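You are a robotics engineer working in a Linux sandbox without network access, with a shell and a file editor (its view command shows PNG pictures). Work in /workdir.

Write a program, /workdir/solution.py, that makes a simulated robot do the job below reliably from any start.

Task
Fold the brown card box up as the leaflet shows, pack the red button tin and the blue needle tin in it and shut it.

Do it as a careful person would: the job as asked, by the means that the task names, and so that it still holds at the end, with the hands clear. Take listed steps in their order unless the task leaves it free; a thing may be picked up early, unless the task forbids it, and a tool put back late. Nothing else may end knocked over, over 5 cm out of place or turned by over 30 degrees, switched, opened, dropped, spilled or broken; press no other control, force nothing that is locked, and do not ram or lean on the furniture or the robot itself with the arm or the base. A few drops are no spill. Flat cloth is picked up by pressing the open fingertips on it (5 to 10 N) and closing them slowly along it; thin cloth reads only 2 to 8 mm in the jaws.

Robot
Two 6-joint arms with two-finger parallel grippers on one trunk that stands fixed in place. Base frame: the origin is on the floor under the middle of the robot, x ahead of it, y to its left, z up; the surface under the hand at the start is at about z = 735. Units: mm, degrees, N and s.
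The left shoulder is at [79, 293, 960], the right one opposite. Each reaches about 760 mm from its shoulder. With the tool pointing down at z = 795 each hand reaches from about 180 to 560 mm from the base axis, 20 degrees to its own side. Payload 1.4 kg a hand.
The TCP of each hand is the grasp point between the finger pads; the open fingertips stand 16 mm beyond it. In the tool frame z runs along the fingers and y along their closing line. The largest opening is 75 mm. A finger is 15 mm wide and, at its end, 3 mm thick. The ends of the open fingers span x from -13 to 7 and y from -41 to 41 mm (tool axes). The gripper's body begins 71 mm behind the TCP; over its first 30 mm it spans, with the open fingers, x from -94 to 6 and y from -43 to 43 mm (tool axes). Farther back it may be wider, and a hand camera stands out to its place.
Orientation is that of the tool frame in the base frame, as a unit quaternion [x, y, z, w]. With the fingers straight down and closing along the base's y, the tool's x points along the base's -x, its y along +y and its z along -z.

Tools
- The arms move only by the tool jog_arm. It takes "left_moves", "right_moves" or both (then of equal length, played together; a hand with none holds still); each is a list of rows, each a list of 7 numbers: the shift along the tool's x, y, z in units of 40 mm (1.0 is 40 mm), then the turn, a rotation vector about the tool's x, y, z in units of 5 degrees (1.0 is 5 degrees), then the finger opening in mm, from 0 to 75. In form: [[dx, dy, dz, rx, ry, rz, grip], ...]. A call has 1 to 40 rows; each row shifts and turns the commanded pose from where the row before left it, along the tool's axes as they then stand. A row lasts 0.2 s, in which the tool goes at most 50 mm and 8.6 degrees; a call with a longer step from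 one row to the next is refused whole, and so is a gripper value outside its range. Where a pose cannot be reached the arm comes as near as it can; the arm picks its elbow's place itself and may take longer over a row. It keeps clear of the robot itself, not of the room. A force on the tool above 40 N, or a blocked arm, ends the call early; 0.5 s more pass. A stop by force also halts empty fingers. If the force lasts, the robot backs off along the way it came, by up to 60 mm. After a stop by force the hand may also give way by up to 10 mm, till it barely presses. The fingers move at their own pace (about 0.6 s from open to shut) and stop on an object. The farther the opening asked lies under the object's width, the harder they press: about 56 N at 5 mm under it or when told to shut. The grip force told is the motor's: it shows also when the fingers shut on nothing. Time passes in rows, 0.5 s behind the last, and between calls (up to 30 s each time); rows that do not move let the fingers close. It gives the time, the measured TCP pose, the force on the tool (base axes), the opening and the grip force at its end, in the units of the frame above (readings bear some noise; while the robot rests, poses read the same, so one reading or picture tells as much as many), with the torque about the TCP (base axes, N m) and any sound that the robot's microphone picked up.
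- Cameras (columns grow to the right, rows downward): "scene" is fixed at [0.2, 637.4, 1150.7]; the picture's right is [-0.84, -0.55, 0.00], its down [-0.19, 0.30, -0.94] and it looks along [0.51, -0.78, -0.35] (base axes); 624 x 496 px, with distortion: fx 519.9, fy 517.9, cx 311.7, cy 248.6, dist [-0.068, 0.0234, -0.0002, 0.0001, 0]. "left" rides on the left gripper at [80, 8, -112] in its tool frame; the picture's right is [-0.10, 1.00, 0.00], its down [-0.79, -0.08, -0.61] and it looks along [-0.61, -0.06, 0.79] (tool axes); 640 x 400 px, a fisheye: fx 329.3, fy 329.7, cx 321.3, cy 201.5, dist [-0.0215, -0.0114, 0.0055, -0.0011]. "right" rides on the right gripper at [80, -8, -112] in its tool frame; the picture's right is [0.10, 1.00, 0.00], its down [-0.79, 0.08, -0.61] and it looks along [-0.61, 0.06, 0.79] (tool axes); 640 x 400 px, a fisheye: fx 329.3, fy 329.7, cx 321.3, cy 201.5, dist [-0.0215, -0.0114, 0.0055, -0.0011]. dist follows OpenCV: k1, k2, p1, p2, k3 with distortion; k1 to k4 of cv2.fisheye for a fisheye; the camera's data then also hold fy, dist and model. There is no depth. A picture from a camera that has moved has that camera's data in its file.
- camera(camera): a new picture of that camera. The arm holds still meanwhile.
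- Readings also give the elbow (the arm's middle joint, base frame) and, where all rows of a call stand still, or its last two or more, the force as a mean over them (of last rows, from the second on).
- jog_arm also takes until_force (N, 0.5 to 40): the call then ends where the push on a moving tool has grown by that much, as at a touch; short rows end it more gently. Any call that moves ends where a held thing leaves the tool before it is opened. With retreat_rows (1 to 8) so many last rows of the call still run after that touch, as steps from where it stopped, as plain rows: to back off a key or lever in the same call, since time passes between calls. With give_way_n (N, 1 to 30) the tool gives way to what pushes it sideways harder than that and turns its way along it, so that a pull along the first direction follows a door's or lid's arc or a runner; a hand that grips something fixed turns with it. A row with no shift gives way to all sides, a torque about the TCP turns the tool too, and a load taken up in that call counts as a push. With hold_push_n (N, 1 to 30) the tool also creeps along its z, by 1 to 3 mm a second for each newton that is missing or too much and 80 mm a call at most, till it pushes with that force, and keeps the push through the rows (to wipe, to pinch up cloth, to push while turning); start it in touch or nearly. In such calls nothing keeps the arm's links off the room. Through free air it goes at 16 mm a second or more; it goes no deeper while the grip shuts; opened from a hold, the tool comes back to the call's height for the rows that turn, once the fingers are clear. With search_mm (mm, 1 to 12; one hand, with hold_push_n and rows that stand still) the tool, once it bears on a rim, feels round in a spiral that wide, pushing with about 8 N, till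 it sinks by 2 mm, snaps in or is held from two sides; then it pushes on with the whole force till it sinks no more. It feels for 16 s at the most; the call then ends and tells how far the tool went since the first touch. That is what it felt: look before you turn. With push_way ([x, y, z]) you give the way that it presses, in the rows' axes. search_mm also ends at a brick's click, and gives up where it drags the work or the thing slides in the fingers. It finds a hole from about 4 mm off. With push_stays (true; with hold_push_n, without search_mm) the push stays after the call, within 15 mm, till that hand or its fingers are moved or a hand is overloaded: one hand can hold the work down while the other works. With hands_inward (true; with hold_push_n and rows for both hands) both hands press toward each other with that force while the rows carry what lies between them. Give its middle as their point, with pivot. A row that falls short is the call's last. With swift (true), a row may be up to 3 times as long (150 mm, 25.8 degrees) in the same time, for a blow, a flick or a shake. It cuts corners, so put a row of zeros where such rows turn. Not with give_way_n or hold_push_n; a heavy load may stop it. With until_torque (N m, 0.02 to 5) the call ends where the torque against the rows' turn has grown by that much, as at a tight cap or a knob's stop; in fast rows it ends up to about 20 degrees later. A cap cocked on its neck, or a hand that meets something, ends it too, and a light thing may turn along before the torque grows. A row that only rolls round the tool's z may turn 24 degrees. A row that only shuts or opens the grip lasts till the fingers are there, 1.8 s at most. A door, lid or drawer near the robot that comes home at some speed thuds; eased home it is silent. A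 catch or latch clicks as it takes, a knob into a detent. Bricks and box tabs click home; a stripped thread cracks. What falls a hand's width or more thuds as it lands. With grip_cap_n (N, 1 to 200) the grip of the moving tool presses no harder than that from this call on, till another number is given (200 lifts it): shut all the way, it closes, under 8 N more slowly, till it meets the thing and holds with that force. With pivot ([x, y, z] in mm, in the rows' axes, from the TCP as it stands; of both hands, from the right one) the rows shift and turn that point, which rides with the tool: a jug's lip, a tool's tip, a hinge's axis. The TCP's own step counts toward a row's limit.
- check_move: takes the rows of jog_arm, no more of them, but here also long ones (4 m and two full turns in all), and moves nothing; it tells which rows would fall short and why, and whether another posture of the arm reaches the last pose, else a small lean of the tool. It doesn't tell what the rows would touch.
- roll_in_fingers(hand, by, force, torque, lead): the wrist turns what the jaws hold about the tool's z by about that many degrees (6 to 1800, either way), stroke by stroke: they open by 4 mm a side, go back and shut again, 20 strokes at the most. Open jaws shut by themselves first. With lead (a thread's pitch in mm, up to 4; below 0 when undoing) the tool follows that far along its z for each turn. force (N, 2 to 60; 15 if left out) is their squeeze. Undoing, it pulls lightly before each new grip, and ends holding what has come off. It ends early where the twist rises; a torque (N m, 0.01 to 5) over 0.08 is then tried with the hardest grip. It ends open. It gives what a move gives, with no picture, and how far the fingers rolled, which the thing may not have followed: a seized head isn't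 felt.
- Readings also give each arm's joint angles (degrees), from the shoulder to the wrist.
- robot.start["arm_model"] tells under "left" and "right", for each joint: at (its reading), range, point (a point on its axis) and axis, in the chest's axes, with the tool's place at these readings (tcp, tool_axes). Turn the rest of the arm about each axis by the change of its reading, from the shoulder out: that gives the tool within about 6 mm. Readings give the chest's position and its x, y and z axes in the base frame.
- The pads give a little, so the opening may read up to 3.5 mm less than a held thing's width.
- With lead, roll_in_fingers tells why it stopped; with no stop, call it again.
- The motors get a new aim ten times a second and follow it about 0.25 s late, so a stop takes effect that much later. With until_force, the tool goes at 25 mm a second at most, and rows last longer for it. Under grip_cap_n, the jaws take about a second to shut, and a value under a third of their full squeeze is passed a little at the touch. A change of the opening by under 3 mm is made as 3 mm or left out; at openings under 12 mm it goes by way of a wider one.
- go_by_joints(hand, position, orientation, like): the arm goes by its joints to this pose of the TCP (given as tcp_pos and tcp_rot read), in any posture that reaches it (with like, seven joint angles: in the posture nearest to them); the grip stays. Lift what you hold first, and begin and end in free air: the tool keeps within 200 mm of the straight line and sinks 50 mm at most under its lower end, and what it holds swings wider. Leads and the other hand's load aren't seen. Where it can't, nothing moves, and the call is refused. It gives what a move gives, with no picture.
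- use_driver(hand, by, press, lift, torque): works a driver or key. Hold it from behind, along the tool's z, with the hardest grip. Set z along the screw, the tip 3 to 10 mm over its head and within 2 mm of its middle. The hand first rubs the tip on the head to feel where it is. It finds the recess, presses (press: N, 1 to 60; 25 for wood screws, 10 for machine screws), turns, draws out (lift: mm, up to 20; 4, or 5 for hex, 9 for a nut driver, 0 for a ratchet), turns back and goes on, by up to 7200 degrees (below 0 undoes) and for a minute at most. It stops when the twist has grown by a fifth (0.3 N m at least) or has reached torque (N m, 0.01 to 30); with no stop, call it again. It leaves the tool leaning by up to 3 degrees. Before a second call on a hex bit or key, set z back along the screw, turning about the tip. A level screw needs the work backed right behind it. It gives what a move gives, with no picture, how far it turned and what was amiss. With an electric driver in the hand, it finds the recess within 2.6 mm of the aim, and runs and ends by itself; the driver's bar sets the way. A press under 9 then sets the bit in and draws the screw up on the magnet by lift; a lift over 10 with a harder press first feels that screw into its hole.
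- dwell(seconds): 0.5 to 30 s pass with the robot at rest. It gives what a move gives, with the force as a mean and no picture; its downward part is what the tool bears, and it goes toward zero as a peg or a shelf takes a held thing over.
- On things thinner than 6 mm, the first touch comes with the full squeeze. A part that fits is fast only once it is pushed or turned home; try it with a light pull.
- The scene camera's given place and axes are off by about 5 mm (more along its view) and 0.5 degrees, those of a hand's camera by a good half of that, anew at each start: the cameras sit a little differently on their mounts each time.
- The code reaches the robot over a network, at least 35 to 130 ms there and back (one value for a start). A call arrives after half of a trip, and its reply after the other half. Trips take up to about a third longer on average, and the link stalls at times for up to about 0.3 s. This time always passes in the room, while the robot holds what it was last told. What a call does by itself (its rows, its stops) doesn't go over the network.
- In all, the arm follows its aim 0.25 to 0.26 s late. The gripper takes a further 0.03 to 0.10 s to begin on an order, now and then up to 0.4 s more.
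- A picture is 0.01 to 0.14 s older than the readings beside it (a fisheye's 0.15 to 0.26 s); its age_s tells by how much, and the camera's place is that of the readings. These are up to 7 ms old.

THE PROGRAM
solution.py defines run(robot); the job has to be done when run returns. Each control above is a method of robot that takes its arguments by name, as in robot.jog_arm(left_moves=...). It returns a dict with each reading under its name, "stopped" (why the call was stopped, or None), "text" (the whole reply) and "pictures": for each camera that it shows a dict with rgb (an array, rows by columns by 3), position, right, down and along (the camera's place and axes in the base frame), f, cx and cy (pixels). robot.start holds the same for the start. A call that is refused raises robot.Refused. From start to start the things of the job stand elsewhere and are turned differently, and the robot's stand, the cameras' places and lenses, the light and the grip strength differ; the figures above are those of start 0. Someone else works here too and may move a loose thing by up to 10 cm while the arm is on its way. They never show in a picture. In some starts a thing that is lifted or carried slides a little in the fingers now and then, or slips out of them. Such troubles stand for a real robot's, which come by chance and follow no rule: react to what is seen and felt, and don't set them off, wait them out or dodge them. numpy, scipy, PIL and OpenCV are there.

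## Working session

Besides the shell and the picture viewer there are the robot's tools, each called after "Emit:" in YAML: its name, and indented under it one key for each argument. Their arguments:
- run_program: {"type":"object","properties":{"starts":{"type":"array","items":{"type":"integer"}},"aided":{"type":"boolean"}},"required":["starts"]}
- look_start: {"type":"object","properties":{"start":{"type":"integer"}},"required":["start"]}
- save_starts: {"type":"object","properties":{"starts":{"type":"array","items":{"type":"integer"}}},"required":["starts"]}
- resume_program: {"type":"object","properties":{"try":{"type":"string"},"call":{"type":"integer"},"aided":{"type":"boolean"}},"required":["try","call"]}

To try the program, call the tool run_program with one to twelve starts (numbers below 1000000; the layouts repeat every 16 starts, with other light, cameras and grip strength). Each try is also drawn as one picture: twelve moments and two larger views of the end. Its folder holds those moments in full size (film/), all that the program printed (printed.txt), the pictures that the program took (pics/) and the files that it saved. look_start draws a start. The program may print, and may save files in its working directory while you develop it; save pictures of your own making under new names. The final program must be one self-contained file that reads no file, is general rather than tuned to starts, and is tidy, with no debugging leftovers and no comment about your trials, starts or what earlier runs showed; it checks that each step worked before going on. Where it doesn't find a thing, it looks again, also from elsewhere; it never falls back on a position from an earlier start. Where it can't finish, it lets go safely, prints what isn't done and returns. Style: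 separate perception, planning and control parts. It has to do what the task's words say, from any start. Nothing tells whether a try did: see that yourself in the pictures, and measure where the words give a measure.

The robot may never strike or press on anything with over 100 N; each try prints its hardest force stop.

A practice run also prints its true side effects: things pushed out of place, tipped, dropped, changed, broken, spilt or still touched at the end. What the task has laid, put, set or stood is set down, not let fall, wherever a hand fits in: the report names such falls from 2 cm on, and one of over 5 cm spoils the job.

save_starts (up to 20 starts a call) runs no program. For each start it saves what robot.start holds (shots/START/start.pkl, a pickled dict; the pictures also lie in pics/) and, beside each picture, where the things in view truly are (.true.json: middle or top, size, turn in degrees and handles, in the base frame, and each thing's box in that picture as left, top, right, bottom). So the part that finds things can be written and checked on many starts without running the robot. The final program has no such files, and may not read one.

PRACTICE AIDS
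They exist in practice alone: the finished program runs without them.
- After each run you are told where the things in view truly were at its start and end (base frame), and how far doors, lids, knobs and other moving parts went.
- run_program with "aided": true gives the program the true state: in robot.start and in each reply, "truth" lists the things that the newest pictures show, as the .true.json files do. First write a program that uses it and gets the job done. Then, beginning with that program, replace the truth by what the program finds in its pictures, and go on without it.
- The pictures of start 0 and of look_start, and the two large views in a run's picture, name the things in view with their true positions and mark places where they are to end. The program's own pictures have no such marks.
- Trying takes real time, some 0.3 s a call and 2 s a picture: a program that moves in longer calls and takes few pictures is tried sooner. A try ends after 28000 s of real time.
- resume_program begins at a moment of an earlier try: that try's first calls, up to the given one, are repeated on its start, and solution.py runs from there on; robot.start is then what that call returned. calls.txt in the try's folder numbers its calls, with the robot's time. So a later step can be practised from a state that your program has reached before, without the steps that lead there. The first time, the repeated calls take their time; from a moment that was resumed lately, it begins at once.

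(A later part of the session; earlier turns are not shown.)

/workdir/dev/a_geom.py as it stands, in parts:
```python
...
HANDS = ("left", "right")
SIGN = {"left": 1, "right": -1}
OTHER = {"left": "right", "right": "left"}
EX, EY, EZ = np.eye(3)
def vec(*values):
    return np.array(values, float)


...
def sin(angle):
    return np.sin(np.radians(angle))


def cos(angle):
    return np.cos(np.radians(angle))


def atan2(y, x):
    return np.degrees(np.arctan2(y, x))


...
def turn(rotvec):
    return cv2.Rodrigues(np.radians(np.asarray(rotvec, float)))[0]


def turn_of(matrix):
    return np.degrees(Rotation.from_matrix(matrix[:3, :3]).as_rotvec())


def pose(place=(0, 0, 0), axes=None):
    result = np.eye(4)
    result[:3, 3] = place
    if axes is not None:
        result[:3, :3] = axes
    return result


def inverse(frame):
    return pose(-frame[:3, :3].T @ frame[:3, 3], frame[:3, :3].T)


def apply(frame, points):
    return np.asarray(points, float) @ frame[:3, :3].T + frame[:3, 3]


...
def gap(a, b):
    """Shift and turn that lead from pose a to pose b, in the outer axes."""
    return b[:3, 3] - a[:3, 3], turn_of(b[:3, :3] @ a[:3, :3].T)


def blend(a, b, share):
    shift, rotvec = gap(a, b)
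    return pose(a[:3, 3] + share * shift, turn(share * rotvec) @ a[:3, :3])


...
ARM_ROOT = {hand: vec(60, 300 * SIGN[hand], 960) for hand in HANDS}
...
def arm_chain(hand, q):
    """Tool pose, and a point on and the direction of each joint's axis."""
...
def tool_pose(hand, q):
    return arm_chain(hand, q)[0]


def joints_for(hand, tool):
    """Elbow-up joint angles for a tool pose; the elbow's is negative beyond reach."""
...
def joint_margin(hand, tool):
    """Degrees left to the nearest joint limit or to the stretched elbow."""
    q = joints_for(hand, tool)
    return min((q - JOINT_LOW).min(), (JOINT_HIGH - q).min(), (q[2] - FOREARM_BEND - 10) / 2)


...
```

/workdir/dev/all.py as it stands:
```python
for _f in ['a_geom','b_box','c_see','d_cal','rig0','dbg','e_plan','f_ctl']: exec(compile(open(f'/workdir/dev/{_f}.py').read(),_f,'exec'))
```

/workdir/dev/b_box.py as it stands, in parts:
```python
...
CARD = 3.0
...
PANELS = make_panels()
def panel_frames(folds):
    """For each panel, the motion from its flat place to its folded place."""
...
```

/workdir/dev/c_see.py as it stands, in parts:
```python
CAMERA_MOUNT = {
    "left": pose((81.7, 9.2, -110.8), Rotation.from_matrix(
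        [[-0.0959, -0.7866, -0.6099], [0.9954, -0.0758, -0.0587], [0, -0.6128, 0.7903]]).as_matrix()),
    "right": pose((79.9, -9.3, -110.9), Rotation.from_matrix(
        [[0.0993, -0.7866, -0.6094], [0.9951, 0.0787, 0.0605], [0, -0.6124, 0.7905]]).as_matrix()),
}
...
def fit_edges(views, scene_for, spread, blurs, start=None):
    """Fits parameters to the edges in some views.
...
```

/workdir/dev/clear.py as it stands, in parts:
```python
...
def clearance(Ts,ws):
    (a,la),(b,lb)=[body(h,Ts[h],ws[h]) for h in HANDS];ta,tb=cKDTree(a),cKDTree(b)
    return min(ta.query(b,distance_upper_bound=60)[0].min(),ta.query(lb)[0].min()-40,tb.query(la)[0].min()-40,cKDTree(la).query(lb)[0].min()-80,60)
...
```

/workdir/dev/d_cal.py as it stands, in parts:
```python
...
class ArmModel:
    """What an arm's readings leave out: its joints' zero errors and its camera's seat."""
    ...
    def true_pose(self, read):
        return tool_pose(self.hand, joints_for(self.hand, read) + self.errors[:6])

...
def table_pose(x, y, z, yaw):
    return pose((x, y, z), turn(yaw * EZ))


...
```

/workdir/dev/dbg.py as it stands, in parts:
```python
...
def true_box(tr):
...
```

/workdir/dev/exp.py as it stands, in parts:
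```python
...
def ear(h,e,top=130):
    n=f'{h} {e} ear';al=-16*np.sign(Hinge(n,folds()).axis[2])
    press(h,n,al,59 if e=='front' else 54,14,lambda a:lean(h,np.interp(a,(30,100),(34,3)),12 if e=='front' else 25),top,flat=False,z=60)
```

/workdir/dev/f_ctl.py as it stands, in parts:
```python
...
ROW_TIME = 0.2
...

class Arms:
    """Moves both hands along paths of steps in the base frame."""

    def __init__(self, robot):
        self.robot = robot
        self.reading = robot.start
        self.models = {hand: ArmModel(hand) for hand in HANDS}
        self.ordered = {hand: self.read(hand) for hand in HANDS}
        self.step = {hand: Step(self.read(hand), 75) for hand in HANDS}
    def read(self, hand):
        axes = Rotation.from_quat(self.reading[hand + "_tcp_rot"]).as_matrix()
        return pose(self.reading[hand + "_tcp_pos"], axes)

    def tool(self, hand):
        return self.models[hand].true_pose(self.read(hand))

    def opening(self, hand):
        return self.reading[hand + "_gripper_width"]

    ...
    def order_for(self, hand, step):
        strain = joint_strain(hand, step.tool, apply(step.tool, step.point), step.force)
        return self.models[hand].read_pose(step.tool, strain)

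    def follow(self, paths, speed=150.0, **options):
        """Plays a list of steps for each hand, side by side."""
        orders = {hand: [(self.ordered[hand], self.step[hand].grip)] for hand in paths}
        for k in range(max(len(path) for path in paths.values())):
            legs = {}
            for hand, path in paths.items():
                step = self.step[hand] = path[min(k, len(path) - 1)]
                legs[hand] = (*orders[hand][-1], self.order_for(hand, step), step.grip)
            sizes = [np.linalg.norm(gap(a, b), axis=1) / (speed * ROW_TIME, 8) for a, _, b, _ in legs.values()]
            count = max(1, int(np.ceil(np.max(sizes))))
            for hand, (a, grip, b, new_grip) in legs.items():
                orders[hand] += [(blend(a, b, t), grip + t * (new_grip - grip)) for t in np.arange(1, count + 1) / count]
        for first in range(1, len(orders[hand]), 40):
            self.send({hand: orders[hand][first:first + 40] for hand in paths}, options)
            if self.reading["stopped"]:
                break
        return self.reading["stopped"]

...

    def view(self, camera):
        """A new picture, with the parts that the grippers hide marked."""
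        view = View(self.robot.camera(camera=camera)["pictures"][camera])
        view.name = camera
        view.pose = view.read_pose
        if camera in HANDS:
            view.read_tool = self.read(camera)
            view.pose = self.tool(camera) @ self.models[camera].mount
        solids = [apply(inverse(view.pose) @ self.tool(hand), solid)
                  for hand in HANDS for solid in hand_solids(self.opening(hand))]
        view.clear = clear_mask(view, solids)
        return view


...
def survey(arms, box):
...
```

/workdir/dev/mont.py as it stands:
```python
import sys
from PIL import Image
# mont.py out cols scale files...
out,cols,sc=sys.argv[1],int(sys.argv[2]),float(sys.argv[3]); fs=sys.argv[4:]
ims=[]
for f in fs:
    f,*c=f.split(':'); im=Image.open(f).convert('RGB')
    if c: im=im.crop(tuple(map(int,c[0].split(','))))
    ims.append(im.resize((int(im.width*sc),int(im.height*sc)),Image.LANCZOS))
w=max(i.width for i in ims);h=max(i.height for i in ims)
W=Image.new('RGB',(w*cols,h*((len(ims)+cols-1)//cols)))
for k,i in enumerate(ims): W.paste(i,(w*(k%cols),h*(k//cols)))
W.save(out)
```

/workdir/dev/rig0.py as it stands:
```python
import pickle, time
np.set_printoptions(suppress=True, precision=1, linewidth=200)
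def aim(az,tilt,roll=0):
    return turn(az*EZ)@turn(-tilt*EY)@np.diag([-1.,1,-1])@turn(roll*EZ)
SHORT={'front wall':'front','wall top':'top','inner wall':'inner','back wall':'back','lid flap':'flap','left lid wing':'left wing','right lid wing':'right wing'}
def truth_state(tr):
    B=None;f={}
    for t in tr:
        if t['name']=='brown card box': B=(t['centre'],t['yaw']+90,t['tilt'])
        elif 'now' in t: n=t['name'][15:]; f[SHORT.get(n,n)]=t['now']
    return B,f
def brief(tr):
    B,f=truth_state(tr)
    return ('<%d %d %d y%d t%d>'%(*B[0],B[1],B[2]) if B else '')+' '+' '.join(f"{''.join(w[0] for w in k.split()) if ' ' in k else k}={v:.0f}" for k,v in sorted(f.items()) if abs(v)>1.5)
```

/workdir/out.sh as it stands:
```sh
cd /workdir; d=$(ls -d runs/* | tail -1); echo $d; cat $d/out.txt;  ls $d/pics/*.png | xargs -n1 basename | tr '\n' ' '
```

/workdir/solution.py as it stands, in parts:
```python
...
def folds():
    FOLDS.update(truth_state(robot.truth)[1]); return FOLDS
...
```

View /workdir/start0/pics/000_scene.png

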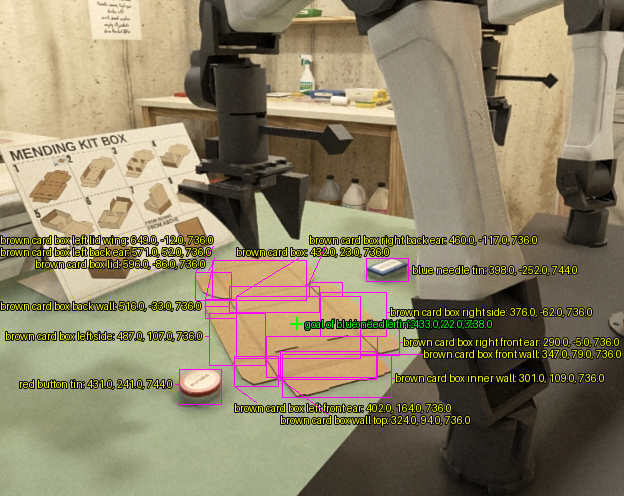

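```bash
cd /workdir; cat runs/023_start1/out.txt | cut -c1-250 | head -30; python3 dev/mont.py v/a.png 2 0.9 runs/023_start1/film/00_26s.png runs/023_start1/film/04_55s.png runs/023_start1/film/10_100s.png runs/023_start1/film/11_101s.png; python3 -c "
from PIL import Image; print(Image.open('runs/023_start1/film/00_26s.png').size)"; cat shots/1/pics/000_scene.true.json | head -c 2500
```

```text
   !! 55 ['left hand out of reach, approached as far as the arm can: row 14 (row 14: the arm would meet the other arm; short by 5.0 mm and 1.0 degrees)']
55 l [-112.8 58.7 17.7] e[-62.7 29.3 1.4] F[-12 13 5] <431 -25 737 y-5 t1> front=-2 lfe=38 ls=96 rs=82 top=2
   !! 57 ['left hand out of reach, approached as far as the arm can: row 1 (row 1: the arm would meet the other arm; short by 11.0 mm and 0.0 degrees)']
57 l [-112.6 58.6 17.8] e[-13.7 19.7 12.4] F[-10 13 4] <431 -25 737 y-5 t0> front=-2 lfe=38 ls=96 rs=82 top=2
Traceback (most recent call last):
  File "solution.py", line 900, in ear
    press(h,n,al,59 if e=='front' else 54,14,lambda a:lean(h,np.interp(a,(30,100),(34,3)),12 if e=='front' else 25),top,flat=False,z=60)
    ~~~~~^^^^^^^^^^^^^^^^^^^^^^^^^^^^^^^^^^^^^^^^^^^^^^^^^^^^^^^^^^^^^^^^^^^^^^^^^^^^^^^^^^^^^^^^^^^^^^^^^^^^^^^^^^^^^^^^^^^^^^^^^^^^^^^
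  File "solution.py", line 897, in press
    assert folds()[name]>50
           ^^^^^^^^^^^^^^^^
AssertionError

(640, 400)
{"time_s": 0.0, "things": [{"name": "brown card box", "centre": [425.0, -14.0, 736.0], "size": [153.0, 153.0, 3.0], "yaw": -98.0, "tilt": 0, "foot_top_z": [735.0, 738.0], "box": [236, 273, 328, 312]}, {"name": "red button tin", "centre": [391.0, 259.0, 744.0], "size": [54.0, 54.0, 19.0], "yaw": -91.0, "tilt": 0, "foot_top_z": [735.0, 754.0], "box": [245, 228, 269, 244]}, {"name": "brown card box inside", "top": [427.0, -14.0, 738.0], "size": [126.0, 116.0], "yaw": -98.0}, {"name": "blue needle tin", "centre": [417.0, -256.0, 744.0], "size": [80.0, 44.0, 18.0], "yaw": -70.0, "tilt": 0, "foot_top_z": [735.0, 753.0], "box": [269, 342, 322, 386]}, {"name": "small orange t-shirt", "centre": [601.0, 568.0, 766.0], "corners": [[672.0, 464.0, 737.0], [694.0, 617.0, 736.0], [503.0, 644.0, 753.0], [513.0, 547.0, 809.0]], "top_z": 836.0, "own_corners": [[569.0, 557.0, 744.0], [595.0, 550.0, 736.0], [659.0, 482.0, 736.0], [574.0, 668.0, 737.0]], "lies_open": 0.21, "neck": [645.0, 585.0, 737.0], "box": [288, 160, 363, 206]}, {"name": "brown card box left front ear", "centre": [337.0, 100.0, 736.0], "handles": [[313.0, 93.0, 736.0]], "moves": "turns", "axis": [0.13, 0.99, 0.0], "pivot": [366.0, 97.0, 736.0], "now": -0.0, "shut_open": [90.0, 0.0], "box": [217, 263, 250, 274]}, {"name": "brown card box right front ear", "centre": [310.0, -101.0, 736.0], "handles": [[288.0, -93.0, 736.0]], "moves": "turns", "axis": [0.13, 0.99, 0.0], "pivot": [339.0, -105.0, 736.0], "now": -0.0, "shut_open": [90.0, 0.0], "box": [198, 312, 238, 327]}, {"name": "small folded t-shirt", "centre": [408.0, 827.0, 766.0], "size": [189.0, 229.0, 21.0], "yaw": -89.0, "tilt": 0, "foot_top_z":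 [756.0, 777.0], "box": [242, 158, 289, 177]}]}
```

View /workdir/v/a.png

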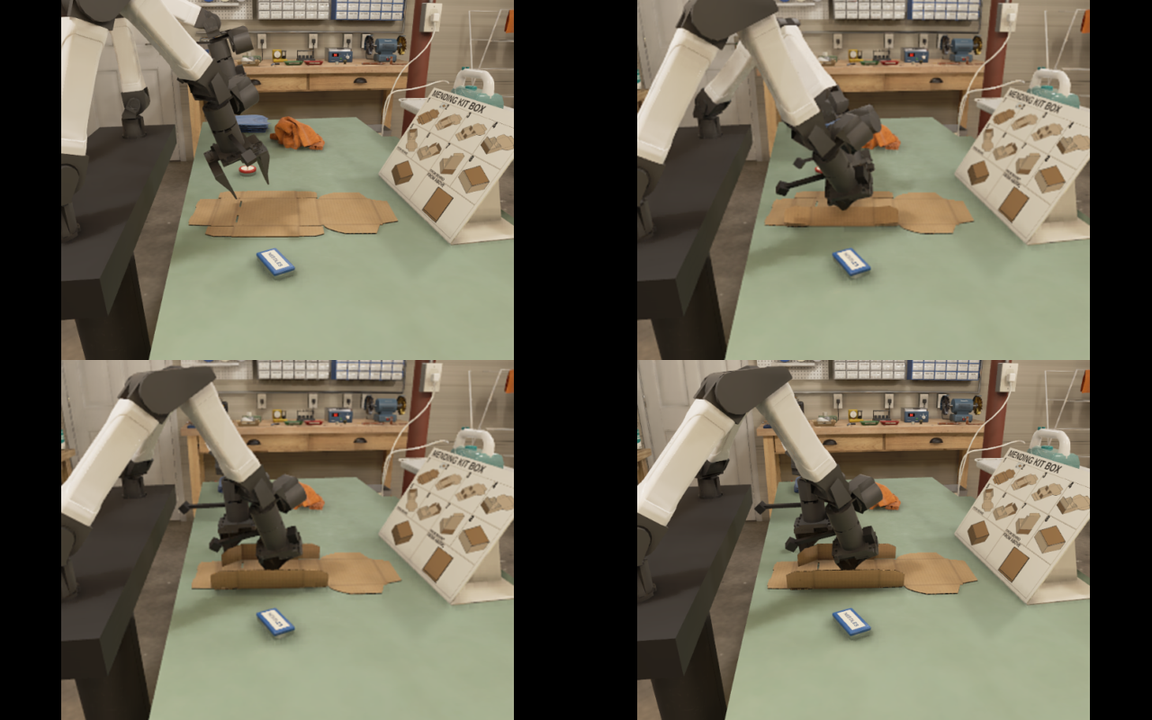

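```bash
cd /workdir; cat > /tmp/a.py <<'E'
exec(open('/workdir/dev/all.py').read()); exec(open('/workdir/dev/clear.py').read())
M=pickle.load(open('runs/023_start1/moves.pkl','rb'));st=pickle.load(open('runs/022_start1/sides.pkl','rb'))
for o,r,T,f,n in M:
    Ts={h:st['BH'][h]@T[h] for h in HANDS}
    print(n,round(clearance(Ts,{h:0 for h in HANDS})),r['left_force'],r['right_force'],r['left_torque'],r['right_torque'])
    for h in HANDS:
        R=pose(r[h+'_tcp_pos'],Rotation.from_quat(r[h+'_tcp_rot']).as_matrix())
        print('   ',h,apply(T[h],(7,0,16)),T[h][:3,2],'dq',joints_for(h,o[h])-joints_for(h,R),'cam',apply(T[h],CAMERA_MOUNT[h][:3,3]))
E
python3 /tmp/a.py; python3 dev/mont.py v/a.png 2 2.2 runs/023_start1/film/09_90s.png:170,80,450,290 runs/023_start1/film/10_100s.png:170,80,450,290
```

```text
52 60 [0.2, -0.5, -3.0] [-1.8, 0.1, 16.2] [-0.02, -0.05, 0.04] [0.15, 0.1, 0.03]
    left [-0.2 98.5 58.3] [ 0.3 -0.5 -0.8] dq [-0.  -0.3  0.2 -0.2 -0.1  0.1] cam [-113.4  155.6  133.5]
    right [ -5.4 -23.4  -1.7] [ 0.2  0.4 -0.9] dq [-0.   1.1  0.6  4.7  4.7 -1.6] cam [-106.5  -69.9   93.7]
53 60 [3.0, -0.2, -1.9] [-1.3, -0.1, 16.8] [0.02, 0.0, 0.02] [0.13, 0.14, 0.06]
    left [-119.5   91.6   58.5] [ 0.2 -0.5 -0.8] dq [-0.1 -0.1  0.1 -0.5 -0.5  0.3] cam [-218.4  159.1  144.5]
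    right [ -5.3 -23.4  -1.7] [ 0.2  0.4 -0.9] dq [-0.   1.1  0.6  4.7  4.7 -1.6] cam [-106.4  -69.9   93.7]
54 60 [0.0, -0.3, 2.1] [-0.4, -0.8, 16.9] [0.02, 0.03, -0.01] [0.14, 0.16, -0.03]
    left [-117.8   91.5    8.8] [ 0.2 -0.5 -0.8] dq [-0.1  0.4  0.2 -0.7 -0.7  0.2] cam [-217.3  158.8   94.3]
    right [ -5.2 -23.4  -1.7] [ 0.2  0.4 -0.9] dq [-0.   1.1  0.5  4.8  4.6 -1.7] cam [-106.7  -69.7   93.5]
55 24 [-10.1, 14.9, 5.2] [1.1, -4.0, 21.4] [-0.33, -0.18, 0.21] [0.04, 0.1, 0.04]
    left [-112.8   58.7   17.7] [ 0.1  0.1 -1. ] dq [-2.4  3.5 -6.8 -7.8 -1.8 -1.5] cam [-196.7   59.3  138.9]
    right [  0.9 -30.6  -1.7] [ 0.3  0.3 -0.9] dq [ 0.4  1.5  0.5  5.3  2.7 -0.9] cam [-103.   -73.6   92.4]
57 24 [-8.1, 14.1, 3.9] [1.0, -5.4, 20.5] [-0.17, -0.08, 0.18] [0.07, 0.13, 0.03]
    left [-112.6   58.6   17.8] [ 0.1  0.1 -1. ] dq [ -8.1  -6.4  20.7 -33.9 -20.3  -2.1] cam [-196.8   59.2  138.8]
    right [  0.9 -30.5  -1.8] [ 0.3  0.3 -0.9] dq [ 0.4  1.4  0.6  4.2  2.7 -0.9] cam [-102.9  -73.3   92.6]
```

View /workdir/v/a.png

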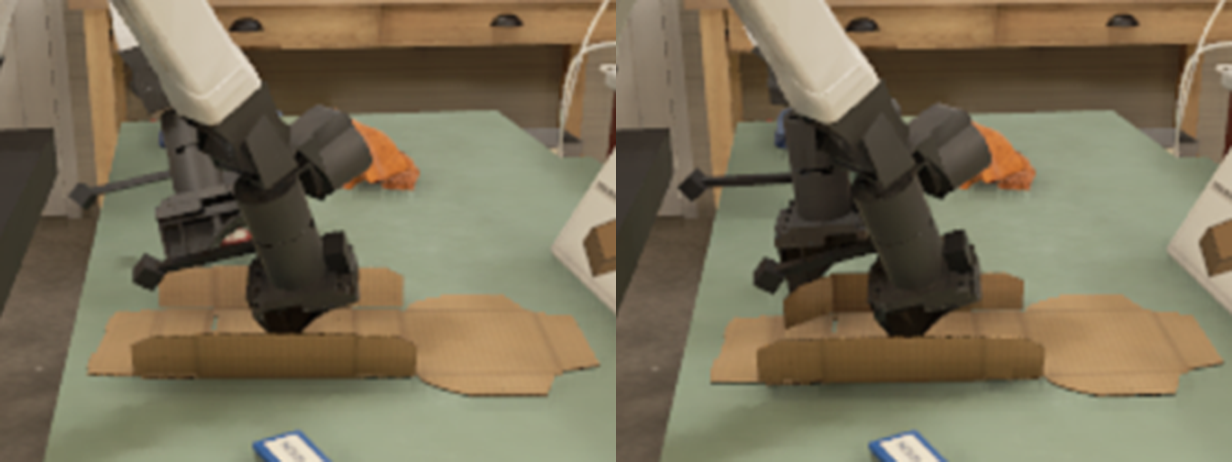

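```bash
cd /workdir
cp dev/e_plan.py /tmp/e_plan_old.py; cp dev/f_ctl.py /tmp/f_ctl_old.py
cat > dev/e_plan.py <<'E'
# ---------------------------------------------------------------------------
# Planning: paths of the fingertips, in the box's frame unless said otherwise
# ---------------------------------------------------------------------------

CREASE_MOMENT = 1.25  # N mm for each mm of a crease
TIP_Z = 16.0
STAND_FRONT, STAND_TOP = 150.0, 890.0  # the plate that carries the arms


class Step:
    """A true tool pose with the jaws' opening and the force to exert at a point of the tool."""

    def __init__(self, tool, grip, force=(0, 0, 0), point=(0, 0, TIP_Z)):
        self.tool, self.grip, self.force, self.point = tool, grip, vec(*force), vec(*point)

    @property
    def tip(self):
        return apply(self.tool, self.point)

    def within(self, frame):
        return Step(frame @ self.tool, self.grip, frame[:3, :3] @ self.force, self.point)

    def but(self, shift=(0, 0, 0), grip=None, force=(0, 0, 0)):
        return Step(pose(shift) @ self.tool, self.grip if grip is None else grip, force, self.point)

    def above(self, height):
        return self.but(max(0, height - self.tip[2]) * EZ)


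def aim(heading, tilt, roll=0.0):
    """Tool axes for fingers that lean from straight down toward a heading."""
    return turn(heading * EZ) @ turn(-tilt * EY) @ np.diag([-1.0, 1, -1]) @ turn(roll * EZ)


def bearing(direction):
    return atan2(direction[1], direction[0])


def between(table, key):
    """Interpolates the rows of a table by their first column."""
    keys, *columns = np.transpose(table)
    return [np.interp(key, keys, column) for column in columns]


def choose(options, score, enough):
    """The first option that scores enough, else the best one."""
    tried = []
    for option in options:
        tried.append((score(option), option))
        if tried[-1][0] >= enough:
            break
    return max(tried, key=lambda entry: entry[0])[1]


def arm_balls(hand, step):
    """Rows of centre and radius of balls that cover fingers, gripper, camera and forearm (base frame)."""
    balls = vec(*[(x, s * (step.grip / 2 + y), z, r) for x, y, z, r in ((0, 1, 8, 8), (-8, 4, -15, 16), (-18, 8, -45, 26))
                  for s in (1, -1)],
                *[(x, y, -84, 25) for x in (-77, -44, -11) for y in (-26, 26)],
                (-44, 0, -125, 36), (-44, 0, -166, 38), (20, 0, -122, 10), (50, 0, -120, 12),
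                (87, 9 * SIGN[hand], -119, 20))
    balls[:, :3] = apply(step.tool, balls[:, :3])
    _, points, directions = arm_chain(hand, joints_for(hand, step.tool))
    links = np.vstack([np.linspace(points[2], points[3], 6), points[4] + 55 * SIGN[hand] * directions[4]])
    return np.vstack([balls, np.column_stack([links, np.full(len(links), 44)])])


def room_between(a, b):
    return (np.linalg.norm(a[:, None, :3] - b[:, :3], axis=2) - a[:, None, 3] - b[:, 3]).min()


def room_to_furniture(balls, table_height):
    stand = np.hypot(np.maximum(balls[:, 0] - STAND_FRONT, 0), np.maximum(balls[:, 2] - STAND_TOP, 0))
    return min((stand - balls[:, 3]).min(), (balls[6:, 2] - balls[6:, 3]).min() - table_height)


def room_to_card(balls, box, folds):
    """Distance of the balls from the panels that stand off the table."""
    room = np.inf
    for name, frame in panel_frames(folds).items():
        if frame[2, 2] < 0.95:
            outline = PANELS[name].outline
            local = apply(inverse(box @ frame), balls[:, :3])
            nearest = np.clip(local, (*outline.min(0), 0), (*outline.max(0), 0))
            room = min(room, (np.linalg.norm(local - nearest, axis=1) - balls[:, 3]).min())
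    return room


def finger_points(opening, finger):
    """Points on the four long edges of a finger (of both if finger is 0), in tool axes."""
    back = np.arange(0, 70, 1.5)
    thick, wide = np.interp(back, (0, 14, 78), (2.2, 5.3, 32)), np.interp(back, (0, 16, 78), (-5, -13, -62))
    return np.concatenate([np.column_stack([x + 0 * back, s * (opening / 2 + y + 0 * back), TIP_Z - back])
                           for s in ((finger,) if finger else (1, -1)) for x in (7, wide) for y in (0, thick)])


def tip_at(place, axes, opening=0.0, finger=0, force=(0, 0, 0)):
    """The step that has the lower corner of a fingertip at a place."""
    point = vec(7 if axes[2, 0] <= 0.05 else -5, finger * opening / 2, TIP_Z)
    return Step(pose(place - axes @ point, axes), opening, force, point)


class Hinge:
    """Where a panel's crease lies and how the panel stands, for given folds."""

    def __init__(self, name, folds, angle=None):
        panel = self.panel = PANELS[name]
        self.frame = panel_frames(folds if angle is None else {**folds, name: angle})[name]
        self.pivot = apply(self.frame, panel.pivot)
        self.axis, self.outward, self.inward = (self.frame[:3, :3] @ v for v in (panel.axis, panel.outward, EZ))
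        self.width = np.linalg.norm(panel.outline[0] - panel.outline[1])
        self.moment = CREASE_MOMENT * self.width
        self.length = ((PANELS["inner" if name == "front" else name].outline - panel.pivot[:2]) @ panel.outward[:2]).max()

    def spot(self, along, radius):
        return self.pivot + along * self.axis + radius * self.outward


def edge_axes(name, way, tilt, lean):
    """Jaws across a flat panel's crease; the fingers tilt one way along it and lean in over the rim."""
    axis = PANELS[name].axis
    return turn(-lean * axis) @ aim(bearing(way * axis), tilt)


def hook_step(hinge, along, radius, axes, bite, lift, opening=75):
    """One open finger's tip digs into the panel's cut edge and carries it by friction."""
    finger = np.sign(axes[:, 1] @ hinge.panel.outward)
    force = lift * hinge.inward - bite * hinge.outward
    return tip_at(hinge.spot(along, radius - 0.45 * bite) - hinge.inward, axes, opening, finger, force)


def hook_legs(name, along, radius, axes, bite, top):
    """Legs (speed, steps) that land beside a flat panel, bite its edge and bend it off the table."""
    def at(angle, bite, lift, out=0):
        return hook_step(Hinge(name, {}, angle), along, radius + out, axes, bite, lift)

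    lift = Hinge(name, {}).moment / radius
    sink = pose(-EZ)
    arc = top * vec(0, 0.07, 0.15, 0.22, 0.3, 0.4, 0.5, 0.62, 0.75, 0.87, 1)
    return [(120, [at(0, 0, 0, 3).but(13 * EZ)]),
            (30, [at(0, 0, 0, 3).within(sink), at(0, 0, -5, 3).within(sink)]),
            (60, [at(0, bite, -5).within(sink)]),
            (100, [at(angle, bite, lift * min(1, 5 * angle / top)) for angle in arc]),
            (60, [at(top, 0, 0), at(top, 0, 0, 15)])]


def push_step(hinge, along, radius, depth, axes, load=1.0, bite=0.0):
    """The shut fingers bear on a panel's rim or outer face, with their tip so deep beyond the rim."""
    points = apply(tip_at(np.zeros(3), axes).tool, finger_points(0, 0))
    swing = np.arange(0, 140, 2.0)[:, None]
    tips = -depth * (cos(swing) * hinge.outward + sin(swing) * hinge.inward)
    placed = points + tips[:, None]
    free = np.argmin(((placed @ hinge.outward < 0) & (placed @ hinge.inward > 0)).any(1))
    place = hinge.spot(along, radius) - CARD / 2 * hinge.inward + tips[free]
    lever = radius if swing[free] > 25 else radius - depth
    return tip_at(place, axes, force=load * hinge.moment / lever * hinge.inward - bite * hinge.outward)


def crease_legs(name, along, radius, axes, start, top):
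    """Legs that get under a panel that stands off the table, bend it over and let it come back."""
    def at(angle, load):
        depth = np.interp(angle, (45, 70), (min(9, radius * sin(start) - 1), 9))
        bite = load * np.interp(angle, (20, 60), (6, 0))
        return push_step(Hinge(name, {}, angle), along, radius, depth, axes, load, bite)

    return [(120, [at(start, 0).but(8 * PANELS[name].outward)]),
            (70, [at(start, 0)] + [at(angle, 1) for angle in np.linspace(start, top, 14)]),
            SET_PAUSE,
            (70, [at(*pair) for pair in zip(np.linspace(top - 10, top / 2 - 8, 5), (0.7, 0.4, 0.2, 0, 0))])]


def touch_step(hinge, along, radius, axes, load, opening=0.0, finger=0):
    """A finger bears on a panel's outer face, with its tip over the given spot."""
    points = apply(tip_at(np.zeros(3), axes, opening, finger).tool, finger_points(opening, finger))
    over = (np.abs(points @ hinge.axis + along) < hinge.width / 2) & (points @ hinge.outward + radius < hinge.length)
    place = hinge.spot(along, radius) - (CARD / 2 + (points[over] @ hinge.inward).max()) * hinge.inward
    return tip_at(place, axes, opening, finger, load * hinge.moment / radius * hinge.inward)


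SET_PAUSE = (0, 5.0)  # a leg of so many seconds in which a crease takes its set

# The ear's angle, the fingers' lean forward and inward, and the heading of their broad back. The
# tip has to bear low and far from the crease, or the side wall gives way instead of the ear.
EAR_POSTURES = {"front": [(0, 5, 38, 90), (45, 22, 28, 90), (90, 28, 12, 90), (140, 30, 2, 90)],
                "back": [(0, 20, 30, 0), (55, 8, 32, 0), (90, 10, 12, 10), (140, 10, 6, 40)]}


def ear_legs(hand, end, start, top):
    name, s = f"{hand} {end} ear", SIGN[hand]

    def at(angle, load):
        hinge = Hinge(name, {hand + " side": 90}, angle)
        forward, inward, heading = between(EAR_POSTURES[end], angle)
        axes = turn((-s * inward, -forward, 0)) @ aim(-s * heading, 0)
        return touch_step(hinge, -12 * hinge.axis[2], hinge.length - 13, axes, load)

    return [(120, [at(start - 22, 0)]),
            (70, [at(start, 0)] + [at(angle, 1) for angle in np.linspace(start, top, 14)]),
            SET_PAUSE,
            (70, [at(*pair) for pair in zip(np.linspace(top - 10, top / 2 - 12, 5), (0.5, 0.2, 0, 0, 0))])]


def steps_of(legs):
    return [step for speed, steps in legs if speed for step in steps]


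def holding_steps(hand, box, spots):
    """Ways to hold the card down with the shut fingers."""
    root = apply(inverse(box), ARM_ROOT[hand])
    for tilt, swing, roll in product((25, 38), (10, 45, -25, 75), (0, 45, -45)):
        for spot in spots:
            place = vec(*spot, 0)
            yield tip_at(place, aim(bearing(place - root) - SIGN[hand] * swing, tilt, SIGN[hand] * roll))


def pinch_step(hinge, along, radius, way, tilt, opening):
    """The jaws stand across an upright wall."""
    axes = aim(bearing(way * hinge.axis), tilt)
    return tip_at(hinge.spot(along, radius), axes, opening)


E
python3 - <<'E'
import re
s=open('/workdir/dev/f_ctl.py').read()
a=s.index('def aim(');b=s.index('class Arms')
s=s[:a]+'''class Trouble(Exception):
    """A step of the job did not go as planned."""


'''+s[b:]
a=s.index('    def follow(');b=s.index('    def view(')
s=s[:a]+'''    def ease(self, hand, steps, table_height):
        """How well the arm can take these steps: its least room in mm, a degree of a joint counting 3."""
        return min(min(3 * joint_margin(hand, self.order_for(hand, step)), 3 * joint_margin(hand, step.tool) + 6,
                       room_to_furniture(arm_balls(hand, step), table_height)) for step in steps)

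    def follow(self, paths, speed=150.0, **options):
        """Plays a list of steps for each hand, side by side."""
        orders = {hand: [(self.ordered[hand], self.step[hand].grip)] for hand in paths}
        for k in range(max(len(path) for path in paths.values())):
            legs = {}
            for hand, path in paths.items():
                step = self.step[hand] = path[min(k, len(path) - 1)]
                legs[hand] = (*orders[hand][-1], self.order_for(hand, step), step.grip)
            sizes = [np.linalg.norm(gap(a, b), axis=1) / (speed * ROW_TIME, 8) for a, _, b, _ in legs.values()]
            count = max(1, int(np.ceil(np.max(sizes))))
            for hand, (a, grip, b, new_grip) in legs.items():
                orders[hand] += [(blend(a, b, t), grip + t * (new_grip - grip)) for t in np.arange(1, count + 1) / count]
        for first in range(1, len(orders[hand]), 40):
            self.send({hand: orders[hand][first:first + 40] for hand in paths}, options)

    def send(self, orders, options):
        moves = {}
        for hand, path in orders.items():
            rows = moves[hand + "_moves"] = []
            for target, grip in path:
                step = inverse(self.ordered[hand]) @ target
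                rows.append([float(v) for v in (*step[:3, 3] / 40, *turn_of(step) / 5, np.clip(grip, 0, 75))])
                self.ordered[hand] = target
        self.reading = self.robot.jog_arm(**moves, **options)
        if self.reading["stopped"] or "out of reach" in self.reading["text"]:
            for hand in orders:
                self.ordered[hand], self.step[hand] = self.read(hand), Step(self.tool(hand), self.step[hand].grip)
            raise Trouble(f"a move fell short ({self.reading['stopped'] or 'out of reach'})")

    def wait(self, seconds):
        self.reading = self.robot.dwell(seconds=seconds)

'''+s[b:]
open('/workdir/dev/f_ctl.py','w').write(s)
s=open('/workdir/dev/a_geom.py').read()
open('/workdir/dev/a_geom.py','w').write('from itertools import product\n\n'+s)
E
cat > dev/g_job.py <<'E'
HOLD_FORCE = 20.0
ROOM = 22.0  # mm that a plan should leave round the arms
EDGE_POSTURES = [(way, tilt) for tilt in (15, 25, 35, 45) for way in (1, -1)]


class Bench:
    """Both hands at work on the box. Each hand has its own idea of the box's pose, from its own camera."""

    def __init__(self, arms, box, tints):
        self.arms, self.tints = arms, tints
        self.box = box
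        self.frames = {hand: box for hand in HANDS}
        self.folds = {name: 0.0 for name in PANELS}
        self.hold = {}

    def now(self, hand):
        return self.arms.step[hand].within(inverse(self.frames[hand]))

    def move(self, paths, speed, **options):
        self.arms.follow({hand: [step.within(self.frames[hand]) for step in path] for hand, path in paths.items()},
                         speed, **options)

    def ease(self, hand, steps):
        return self.arms.ease(hand, [step.within(self.box) for step in steps], self.box[2, 3])

    def balls(self, hand, steps):
        return np.vstack([arm_balls(hand, step.within(self.box)) for step in steps])

    def travel(self, targets, height=85.0):
        """Takes hands up, across by their joints with room between them, and down to their targets."""
        ends = {hand: [step.above(height).within(self.frames[hand]) for step in (self.now(hand), target)]
                for hand, target in targets.items()}

        def crossing(hand, aside):
            if hand not in ends:
                return [self.arms.step[hand]] * 9
            first, last = (joints_for(hand, step.tool) for step in ends[hand])
            shares = np.linspace(0, 1, 9)
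            swing = aside * np.minimum(1, 4 * np.minimum(shares, 1 - shares))
            if aside:
                shares = np.clip(1.34 * shares - 0.17, 0, 1)
            return [Step(tool_pose(hand, first + t * (last - first) - np.eye(6)[0] * out), ends[hand][t > 0].grip)
                    .above(self.box[2, 3] + height - 10) for t, out in zip(shares.tolist(), swing)]

        def room(paths):
            return min(room_between(arm_balls("left", a), arm_balls("right", b))
                       for a, b in zip(paths["left"][1:-1], paths["right"][1:-1]))

        paths = choose(({hand: crossing(hand, aside) for hand in HANDS} for aside in (0, 10, 20, 30)), room, ROOM)
        self.move({hand: [self.now(hand).but(), self.now(hand).above(height)] for hand in targets}, 130)
        for hand in targets:
            self.hold.pop(hand, None)
        self.arms.follow({hand: paths[hand][1:] for hand in targets}, 220)
        self.move({hand: [target] for hand, target in targets.items()}, 130)

    def plan_hold(self, hand, spots, busy):
        """Where a hand can hold the card down, clear of the other hand's steps."""
        others = self.balls(OTHER[hand], busy[::2])

        def room(step):
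            balls = self.balls(hand, [step, step.but(15 * EZ)])
            return min(self.ease(hand, [step.but(force=-HOLD_FORCE * EZ), step.above(85)]),
                       room_between(balls, others) - 12, room_to_card(balls, self.box, self.folds) + 15)

        held = [step for step in [self.hold.get(hand)] if step and any(np.allclose(step.tip[:2], s) for s in spots)]
        return choose([*held, *holding_steps(hand, self.box, spots)], room, ROOM)

    def work(self, hand, legs, spots):
        """One hand runs through some legs while the other holds the card down on one of the spots."""
        other = OTHER[hand]
        hold = self.plan_hold(other, spots, steps_of(legs))
        start = legs[0][1][0]
        if hold is self.hold.get(other):
            self.travel({hand: start})
        else:
            self.travel({hand: start, other: hold.but(15 * EZ)})
            self.locate(other)
            self.move({other: [hold, hold.but(force=-HOLD_FORCE * EZ)]}, 40)
            self.hold[other] = hold
        self.locate(hand)
        self.play(hand, legs[1:])

    def play(self, hand, legs, **options):
        for speed, steps in legs:
            if speed:
                holds = {other: [hold.but(force=(*(-0.8 * step.force[:2]), -HOLD_FORCE)) for step in steps]
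                         for other, hold in self.hold.items()}
                self.move({hand: steps, **holds}, speed, **options)
            else:
                self.arms.wait(steps)

    def locate(self, hand):
        """Corrects a hand's idea of the box's pose by a picture from its camera."""
        view = self.arms.view(hand)
        view.card_tint = self.tints[hand]

        def scene_for(p):
            frame = self.frames[hand] @ table_pose(*p[:4])
            return [inverse(frame) @ self.arms.tool(hand) @ pose(axes=turn(p[4:])) @ self.arms.models[hand].mount], self.folds

        p, _, (search,) = fit_edges([view], scene_for, [15, 15, 3, 8, 0.4, 0.4, 0.4], [20, 14, 8, 4, 2, 1])
        self.box = self.frames[hand] = self.frames[hand] @ table_pose(*p[:4])
        return p, search


E
cat > dev/h_dev.py <<'E'
import pickle, time, os, sys, contextlib, traceback
class Tap:
    """dev wrapper: counts calls, logs pictures with truth"""
    def __init__(s,r,n0=0): s.r=r; s.start=r.start; s.Refused=r.Refused; s.n=n0; s.log=[]; s.last=r.start; s.truth=r.start.get('truth'); s.folds={}; s.note()
    def note(s):
        if s.truth: s.folds.update(truth_state(s.truth)[1])
    def __getattr__(s,name):
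        def f(**kw):
            s.n+=1
            o=getattr(s.r,name)(**kw); s.truth=o.get('truth',s.truth); s.note()
            if name=='camera':
                c=kw['camera']; s.log.append(dict(n=s.n,cam=c,pic=o['pictures'][c],truth=o.get('truth'),folds=dict(s.folds),read={k:v for k,v in s.last.items() if k not in('pictures','truth','text')},state=state() if J else None))
            elif 'clock' in o:
                s.last=o
                extra=[l for l in o['text'].split('\n') if l and not l.startswith(('clock','left_','right_','chest','left joints allow','right joints allow')) and 'stops so far' not in l and 'as much as was asked' not in l]
                if extra: print('   !!',s.n,extra)
            return o
        return f
J=None
def state():
    A=J.arms
    return dict(n=robot.n,B=J.box,BH=dict(J.frames),tints=J.tints,err={h:A.models[h].errors for h in HANDS},ordered=dict(A.ordered),step={h:vars(A.step[h]) for h in HANDS},folds=dict(J.folds),hold={h:vars(s) for h,s in J.hold.items()})
def mark(name): pickle.dump(state(),open(name+'.pkl','wb')); print('MARK',name,robot.n,'t=%.0f'%robot.last['clock'])
def say(*hands):
    A=J.arms;out=''
    for h in hands:
        s=A.step[h];p=apply(inverse(J.frames[h])@A.tool(h),s.point)
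        out+=f"{h[0]} {p} e{p-J.now(h).tip} F{np.round(A.force(h)@J.box[:3,:3]).astype(int)} "+(f'w{A.opening(h)} ' if abs(A.opening(h)-s.grip)>1 else '')
    print(robot.n,' '.join(out.split()),brief(robot.truth))
class DevBench(Bench):
    split=99
    def move(s,paths,speed,**o):
        try: Bench.move(s,paths,speed,**o)
        finally: s.folds.update(robot.folds)
    def play(s,hand,legs,**o):
        for sp,st in legs:
            for part in ([st[k:k+s.split] for k in range(0,len(st),s.split)] if sp else [st]):
                Bench.play(s,hand,[(sp,part)],**o)
                if sp: say(hand)
    def plan_hold(s,hand,spots,busy):
        h=Bench.plan_hold(s,hand,spots,busy)
        print(f'  plan {OTHER[hand]} ease {s.ease(OTHER[hand],busy):.0f}; hold {h.tip[:2]} z{h.tool[:3,2]} ease {s.ease(hand,[h]):.0f} apart {room_between(s.balls(hand,[h]),s.balls(OTHER[hand],busy)):.0f}');return h
    def locate(s,hand):
        if DRY: return
        p,S=Bench.locate(s,hand);print('   locate',robot.n,hand,p[:4],f'n={(S.sure>.4).sum()}/{len(S.sure)}')
def restore(A,name):
    st=pickle.load(open('/workdir/runs/'+name+'.pkl','rb'))
    robot.n=st['n'];A.models={h:ArmModel(h,st['err'][h]) for h in HANDS};A.ordered=st['ordered']
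    J=DevBench(A,st['B'],st['tints']);J.frames=st.get('BH',J.frames);J.folds.update(st.get('folds',{}));J.folds.update(robot.folds)
    J.hold={h:Step(**s) for h,s in st.get('hold',{}).items()}
    A.step={h:Step(**st['step'][h]) if 'step' in st else Step(A.models[h].true_pose(A.ordered[h]),75) for h in HANDS}
    return J
def run(r):
    global J,robot
    with open('out.txt','w') as fh, contextlib.redirect_stdout(fh):
        try:
            robot=Tap(r); A=Arms(robot)
            if RESUME: J=restore(A,RESUME)
            else: J=DevBench(A,*survey(A,true_box(r.start['truth']))); mark('cal')
            main()
        except Exception: print(traceback.format_exc(-2)); say(*HANDS)
    pickle.dump(robot.log,open('log.pkl','wb'))
RESUME=None;DRY=False
E
cat > dev/dry.py <<'E'
# runs solution.py against a perfect fake robot to catch errors and print plan margins
import os,pickle,sys
os.makedirs('/tmp/dry',exist_ok=True);os.chdir('/tmp/dry')
exec(compile(open('/workdir/solution.py').read(),'solution.py','exec'));DRY=True
class Fake:
    Refused=KeyError;t=0
    start=pickle.load(open('/workdir/shots/1/start.pkl','rb'))
    def reply(s):
        o=dict(s.start,clock=s.t,stopped=None,text='',truth=[])
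        for h in HANDS:
            T=J.arms.ordered[h];o[h+'_tcp_pos']=T[:3,3];o[h+'_tcp_rot']=Rotation.from_matrix(T[:3,:3]).as_quat();o[h+'_gripper_width']=J.arms.step[h].grip
        return o
    def jog_arm(s,**k): s.t+=.5+.2*len(k.get('left_moves') or k['right_moves']);return s.reply()
    def dwell(s,seconds): s.t+=seconds;return s.reply()
    def camera(s,camera): return s.start
_send=Arms.send
def send(s,orders,o):
    for h,p in orders.items():
        m=min(p,key=lambda e:joint_margin(h,e[0]))[0]
        if joint_margin(h,m)<1: print('  MARGIN',robot.n,h,joints_for(h,m))
    _send(s,orders,o)
Arms.send=send;say=lambda *h:None
run(Fake());print(open('out.txt').read())
E
sed -i '/^def aim/,+1d' dev/rig0.py
echo 'cd /workdir; cat dev/a_geom.py dev/b_box.py dev/c_see.py dev/d_cal.py dev/rig0.py dev/dbg.py dev/e_plan.py dev/f_ctl.py dev/g_job.py dev/h_dev.py dev/exp.py - > solution.py; python3 dev/dry.py' > mk.sh; mv dev/exp.py /tmp/exp_old.py; touch dev/exp.py
sed -i "s/'f_ctl'\]/'f_ctl','g_job']/" dev/all.py
sh mk.sh <<'E'
RESUME='022_start1/sides'
def main():
    J.split=5
    if DRY: J.folds.update({'left side':82,'right side':82})
    for h in HANDS:
        s=SIGN[h]
        J.work(h,ear_legs(h,'front',0,140),[(45,-30*s),(100,-30*s)]); J.arms.view(h)
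        J.work(h,ear_legs(h,'back',0,140),[(-35,-30*s)]); J.arms.view(h)
    mark('ears')
E
```

```text
  plan left ease 50; hold [100. -30.] z[ 0.3  0.3 -0.9] ease 69 apart 67
  plan left ease 19; hold [-35. -30.] z[-0.   0.4 -0.9] ease 63 apart 28
  plan right ease 41; hold [100.  30.] z[ 0.3 -0.2 -0.9] ease 53 apart 44
  plan right ease 60; hold [-35.  30.] z[ 0.1 -0.4 -0.9] ease 63 apart 30
MARK ears 91 t=81
```

Emit:
resume_program:
  try: "022_start1"
  call: 51
  aided: true

```text
start 1: the program ran to its end; ended at 176 s after 48 calls; force stops 0; side effects: kit box is still touched; picture: runs/024_start1/film.png
truly, at the start (base frame, mm): brown card box middle [425.0, -14.0, 736.0], turned -98.0 degrees; red button tin middle [391.0, 259.0, 744.0], turned -91.0 degrees; brown card box inside top [427.0, -14.0, 738.0], turned -98.0 degrees; blue needle tin middle [417.0, -256.0, 744.0], turned -70.0 degrees; small orange t-shirt middle [601.0, 568.0, 766.0], its own corners (two of the hem, then the upper outer ends) [[569.0, 557.0, 744.0], [595.0, 550.0, 736.0], [659.0, 482.0, 736.0], [574.0, 668.0, 737.0]], the middle of its top edge [645.0, 585.0, 737.0], 21% lying open; brown card box left front ear middle [337.0, 100.0, 736.0], turned to -0.0 degrees (shut 90.0, open 0.0); brown card box right front ear middle [310.0, -101.0, 736.0], turned to -0.0 degrees (shut 90.0, open 0.0); small folded t-shirt middle [408.0, 827.0, 766.0], turned -89.0 degrees
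truly, at the end (base frame, mm): brown card box middle [426.0, -15.0, 736.0], turned -98.0 degrees; red button tin middle [391.0, 259.0, 744.0], turned -91.0 degrees; brown card box inside top [428.0, -16.0, 738.0], turned -98.0 degrees; blue needle tin middle [417.0, -256.0, 744.0], turned -70.0 degrees; brown card box right back ear middle [496.0, -81.0, 767.0], turned to 80.2 degrees (shut 90.0, open 0.0); brown card box left front ear middle [356.0, 50.0, 767.0], turned to 80.5 degrees (shut 90.0, open 0.0); brown card box left side middle [437.0, 67.0, 760.0], turned to 75.4 degrees (shut 90.0, open 0.0); brown card box back wall middle [526.0, -29.0, 736.0], turned to 0.0 degrees (shut 90.0, open 0.0); brown card box front wall middle [326.0, -2.0, 736.0], turned to 0.0 degrees (shut 90.0, open 0.0); brown card box right front ear middle [342.0, -58.0, 767.0], turned to 80.9 degrees (shut 90.0, open 0.0); brown card box wall top middle [298.0, 2.0, 737.0], turned to -0.0 degrees (shut 90.0, open 0.0); brown card box right side middle [415.0, -97.0, 761.0], turned to 76.8 degrees (shut 90.0, open 0.0); brown card box right lid wing middle [612.0, -133.0, 737.0], turned to 0.0 degrees (shut 90.0, open 0.0); brown card box left back ear middle [511.0, 30.0, 767.0], turned to 80.6 degrees (shut 90.0, open 0.0); brown card box lid middle [622.0, -42.0, 736.0], turned to -0.0 degrees (shut 90.0, open 0.0); brown card box inner wall middle [271.0, 6.0, 737.0], turned to -0.0 degrees (shut 90.0, open 0.0)
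truly, parts that move: brown card box left front ear turns from 90 (shut) to 0 (open) degrees: -0 at the start, -0.6 to 138.6 on the way, 80.5 at the end; brown card box right front ear turns from 90 (shut) to 0 (open) degrees: -0 at the start, -0.5 to 139.3 on the way, 80.9 at the end; brown card box left side turns from 90 (shut) to 0 (open) degrees: 81.2 at the start, 75.4 to 91.5 on the way, 75.4 at the end; brown card box right side turns from 90 (shut) to 0 (open) degrees: 82 at the start, 76.8 to 92.1 on the way, 76.8 at the end; brown card box front wall turns from 90 (shut) to 0 (open) degrees: 0 at the start, 0 to 0 on the way, 0 at the end; brown card box back wall turns from 90 (shut) to 0 (open) degrees: 0 at the start, 0 to 0 on the way, 0 at the end; brown card box left back ear turns from 90 (shut) to 0 (open) degrees: -0.6 at the start, -0.6 to 138.8 on the way, 80.6 at the end; brown card box right back ear turns from 90 (shut) to 0 (open) degrees: -0.5 at the start, -0.5 to 138.3 on the way, 80.2 at the end
```

```bash
cd /workdir; sh out.sh
```

```text
runs/024_start1
  plan left ease 50; hold [100. -30.] z[ 0.3  0.3 -0.9] ease 69 apart 67
   locate 55 right [ 3.  -0.6 -1.  -0.2] n=154/186
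   locate 57 left [-0.4 -0.3 -0.3 -0.5] n=124/150
58 l [-118.2 60.2 13.5] e[-0.5 -0.8 0.6] F[-1 2 1] <426 -15 736 y-8 t0> lfe=29 ls=92 rs=82
59 l [-76.9 30.5 14.7] e[ 2.9 -0.5 1.8] F[-3 3 2] <426 -15 736 y-8 t0> lfe=87 ls=90 rs=82
60 l [-40. 46.2 13.1] e[-0.1 1.3 0.2] F[-4 2 2] <426 -15 736 y-8 t0> lfe=139 ls=84 rs=82
62 l [-105.1 43.7 10.6] e[-0.7 1.8 -2.3] F[ 1 -1 -2] <426 -15 736 y-8 t0> lfe=80 ls=81 rs=82
  plan left ease 18; hold [-35. -30.] z[-0.   0.4 -0.9] ease 63 apart 28
   locate 67 right [-0.  -4.   2.7 -1. ] n=109/161
   locate 69 left [1.8 0.7 0.2 0.7] n=116/139
70 l [110.2 57.9 13.5] e[0.4 0.8 0.6] F[-10 2 2] <426 -15 736 y-8 t0> lbe=27 lfe=80 ls=81 rs=82
71 l [81.9 35.3 10.8] e[-3.4 -0.6 -2.1] F[ 8 -2 0] <426 -15 736 y-8 t0> lbe=89 lfe=80 ls=91 rs=82
72 l [44.6 45.5 10.5] e[-3.5 3.3 -2.4] F[ 8 -4 0] <426 -15 736 y-8 t0> lbe=139 lfe=80 ls=77 rs=82
74 l [96.5 44.5 11. ] e[-1.1 1.4 -1.9] F[-7 1 0] <426 -15 736 y-8 t0> lbe=81 lfe=80 ls=75 rs=82
  plan right ease 42; hold [45. 30.] z[ 0.2 -0.6 -0.8] ease 37 apart 32
   locate 79 left [ 0.1 -1.5  0.1 -0.4] n=173/235
   locate 81 right [-2.2 -0.4  0.1  1.4] n=121/148
82 r [-117.6 -61.2 14.5] e[ 0. -0.2 1.6] F[-2 -2 1] <426 -15 736 y-8 t0> lbe=81 lfe=80 ls=75 rfe=30 rs=92
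83 r [-78.9 -30.6 15.3] e[1. 0.5 2.4] F[-1 -4 2] <426 -15 736 y-8 t0> lbe=81 lfe=80 ls=75 rfe=87 rs=91
84 r [-41.1 -45.6 14.2] e[-1.2 -0.6 1.3] F[-2 -3 2] <426 -15 736 y-8 t0> lbe=81 lfe=80 ls=75 rfe=139 rs=84
86 r [-105.3 -43.7 13.3] e[-0.9 -1.8 0.4] F[ 1 3 -3] <426 -15 736 y-8 t0> lbe=81 lfe=80 ls=75 rfe=81 rs=82
  plan right ease 60; hold [-35.  30.] z[ 0.4 -0.1 -0.9] ease 63 apart 32
   locate 91 left [ 0.9  1.1  0.4 -0.1] n=91/198
   locate 93 right [ 1.7  3.7 -3.2 -0.4] n=124/151
94 r [110.3 -57.2 15.2] e[ 0.5 -0.1 2.3] F[-4 -4 1] <426 -15 736 y-8 t0> lbe=81 lfe=80 ls=75 rbe=28 rfe=81 rs=82
95 r [ 81.6 -36.2 15.6] e[-3.6 -0.3 2.7] F[-4 -3 0] <426 -15 736 y-8 t0> lbe=81 lfe=80 ls=75 rbe=87 rfe=81 rs=88
96 r [ 45.1 -45.1 11.9] e[-3. -2.9 -1. ] F[ 2 0 -2] <426 -15 736 y-8 t0> lbe=81 lfe=80 ls=75 rbe=138 rfe=81 rs=79
98 r [ 96. -44.8 11.6] e[-1.7 -1.7 -1.3] F[ 2 0 -1] <426 -15 736 y-8 t0> lbe=81 lfe=80 ls=75 rbe=80 rfe=81 rs=77
MARK ears 99 t=176
074_right.png 076_left.png 084_left.png 089_right.png 091_left.png 099_left.png 104_left.png 106_right.png 114_right.png 118_left.png 121_right.png 128_right.png 
```

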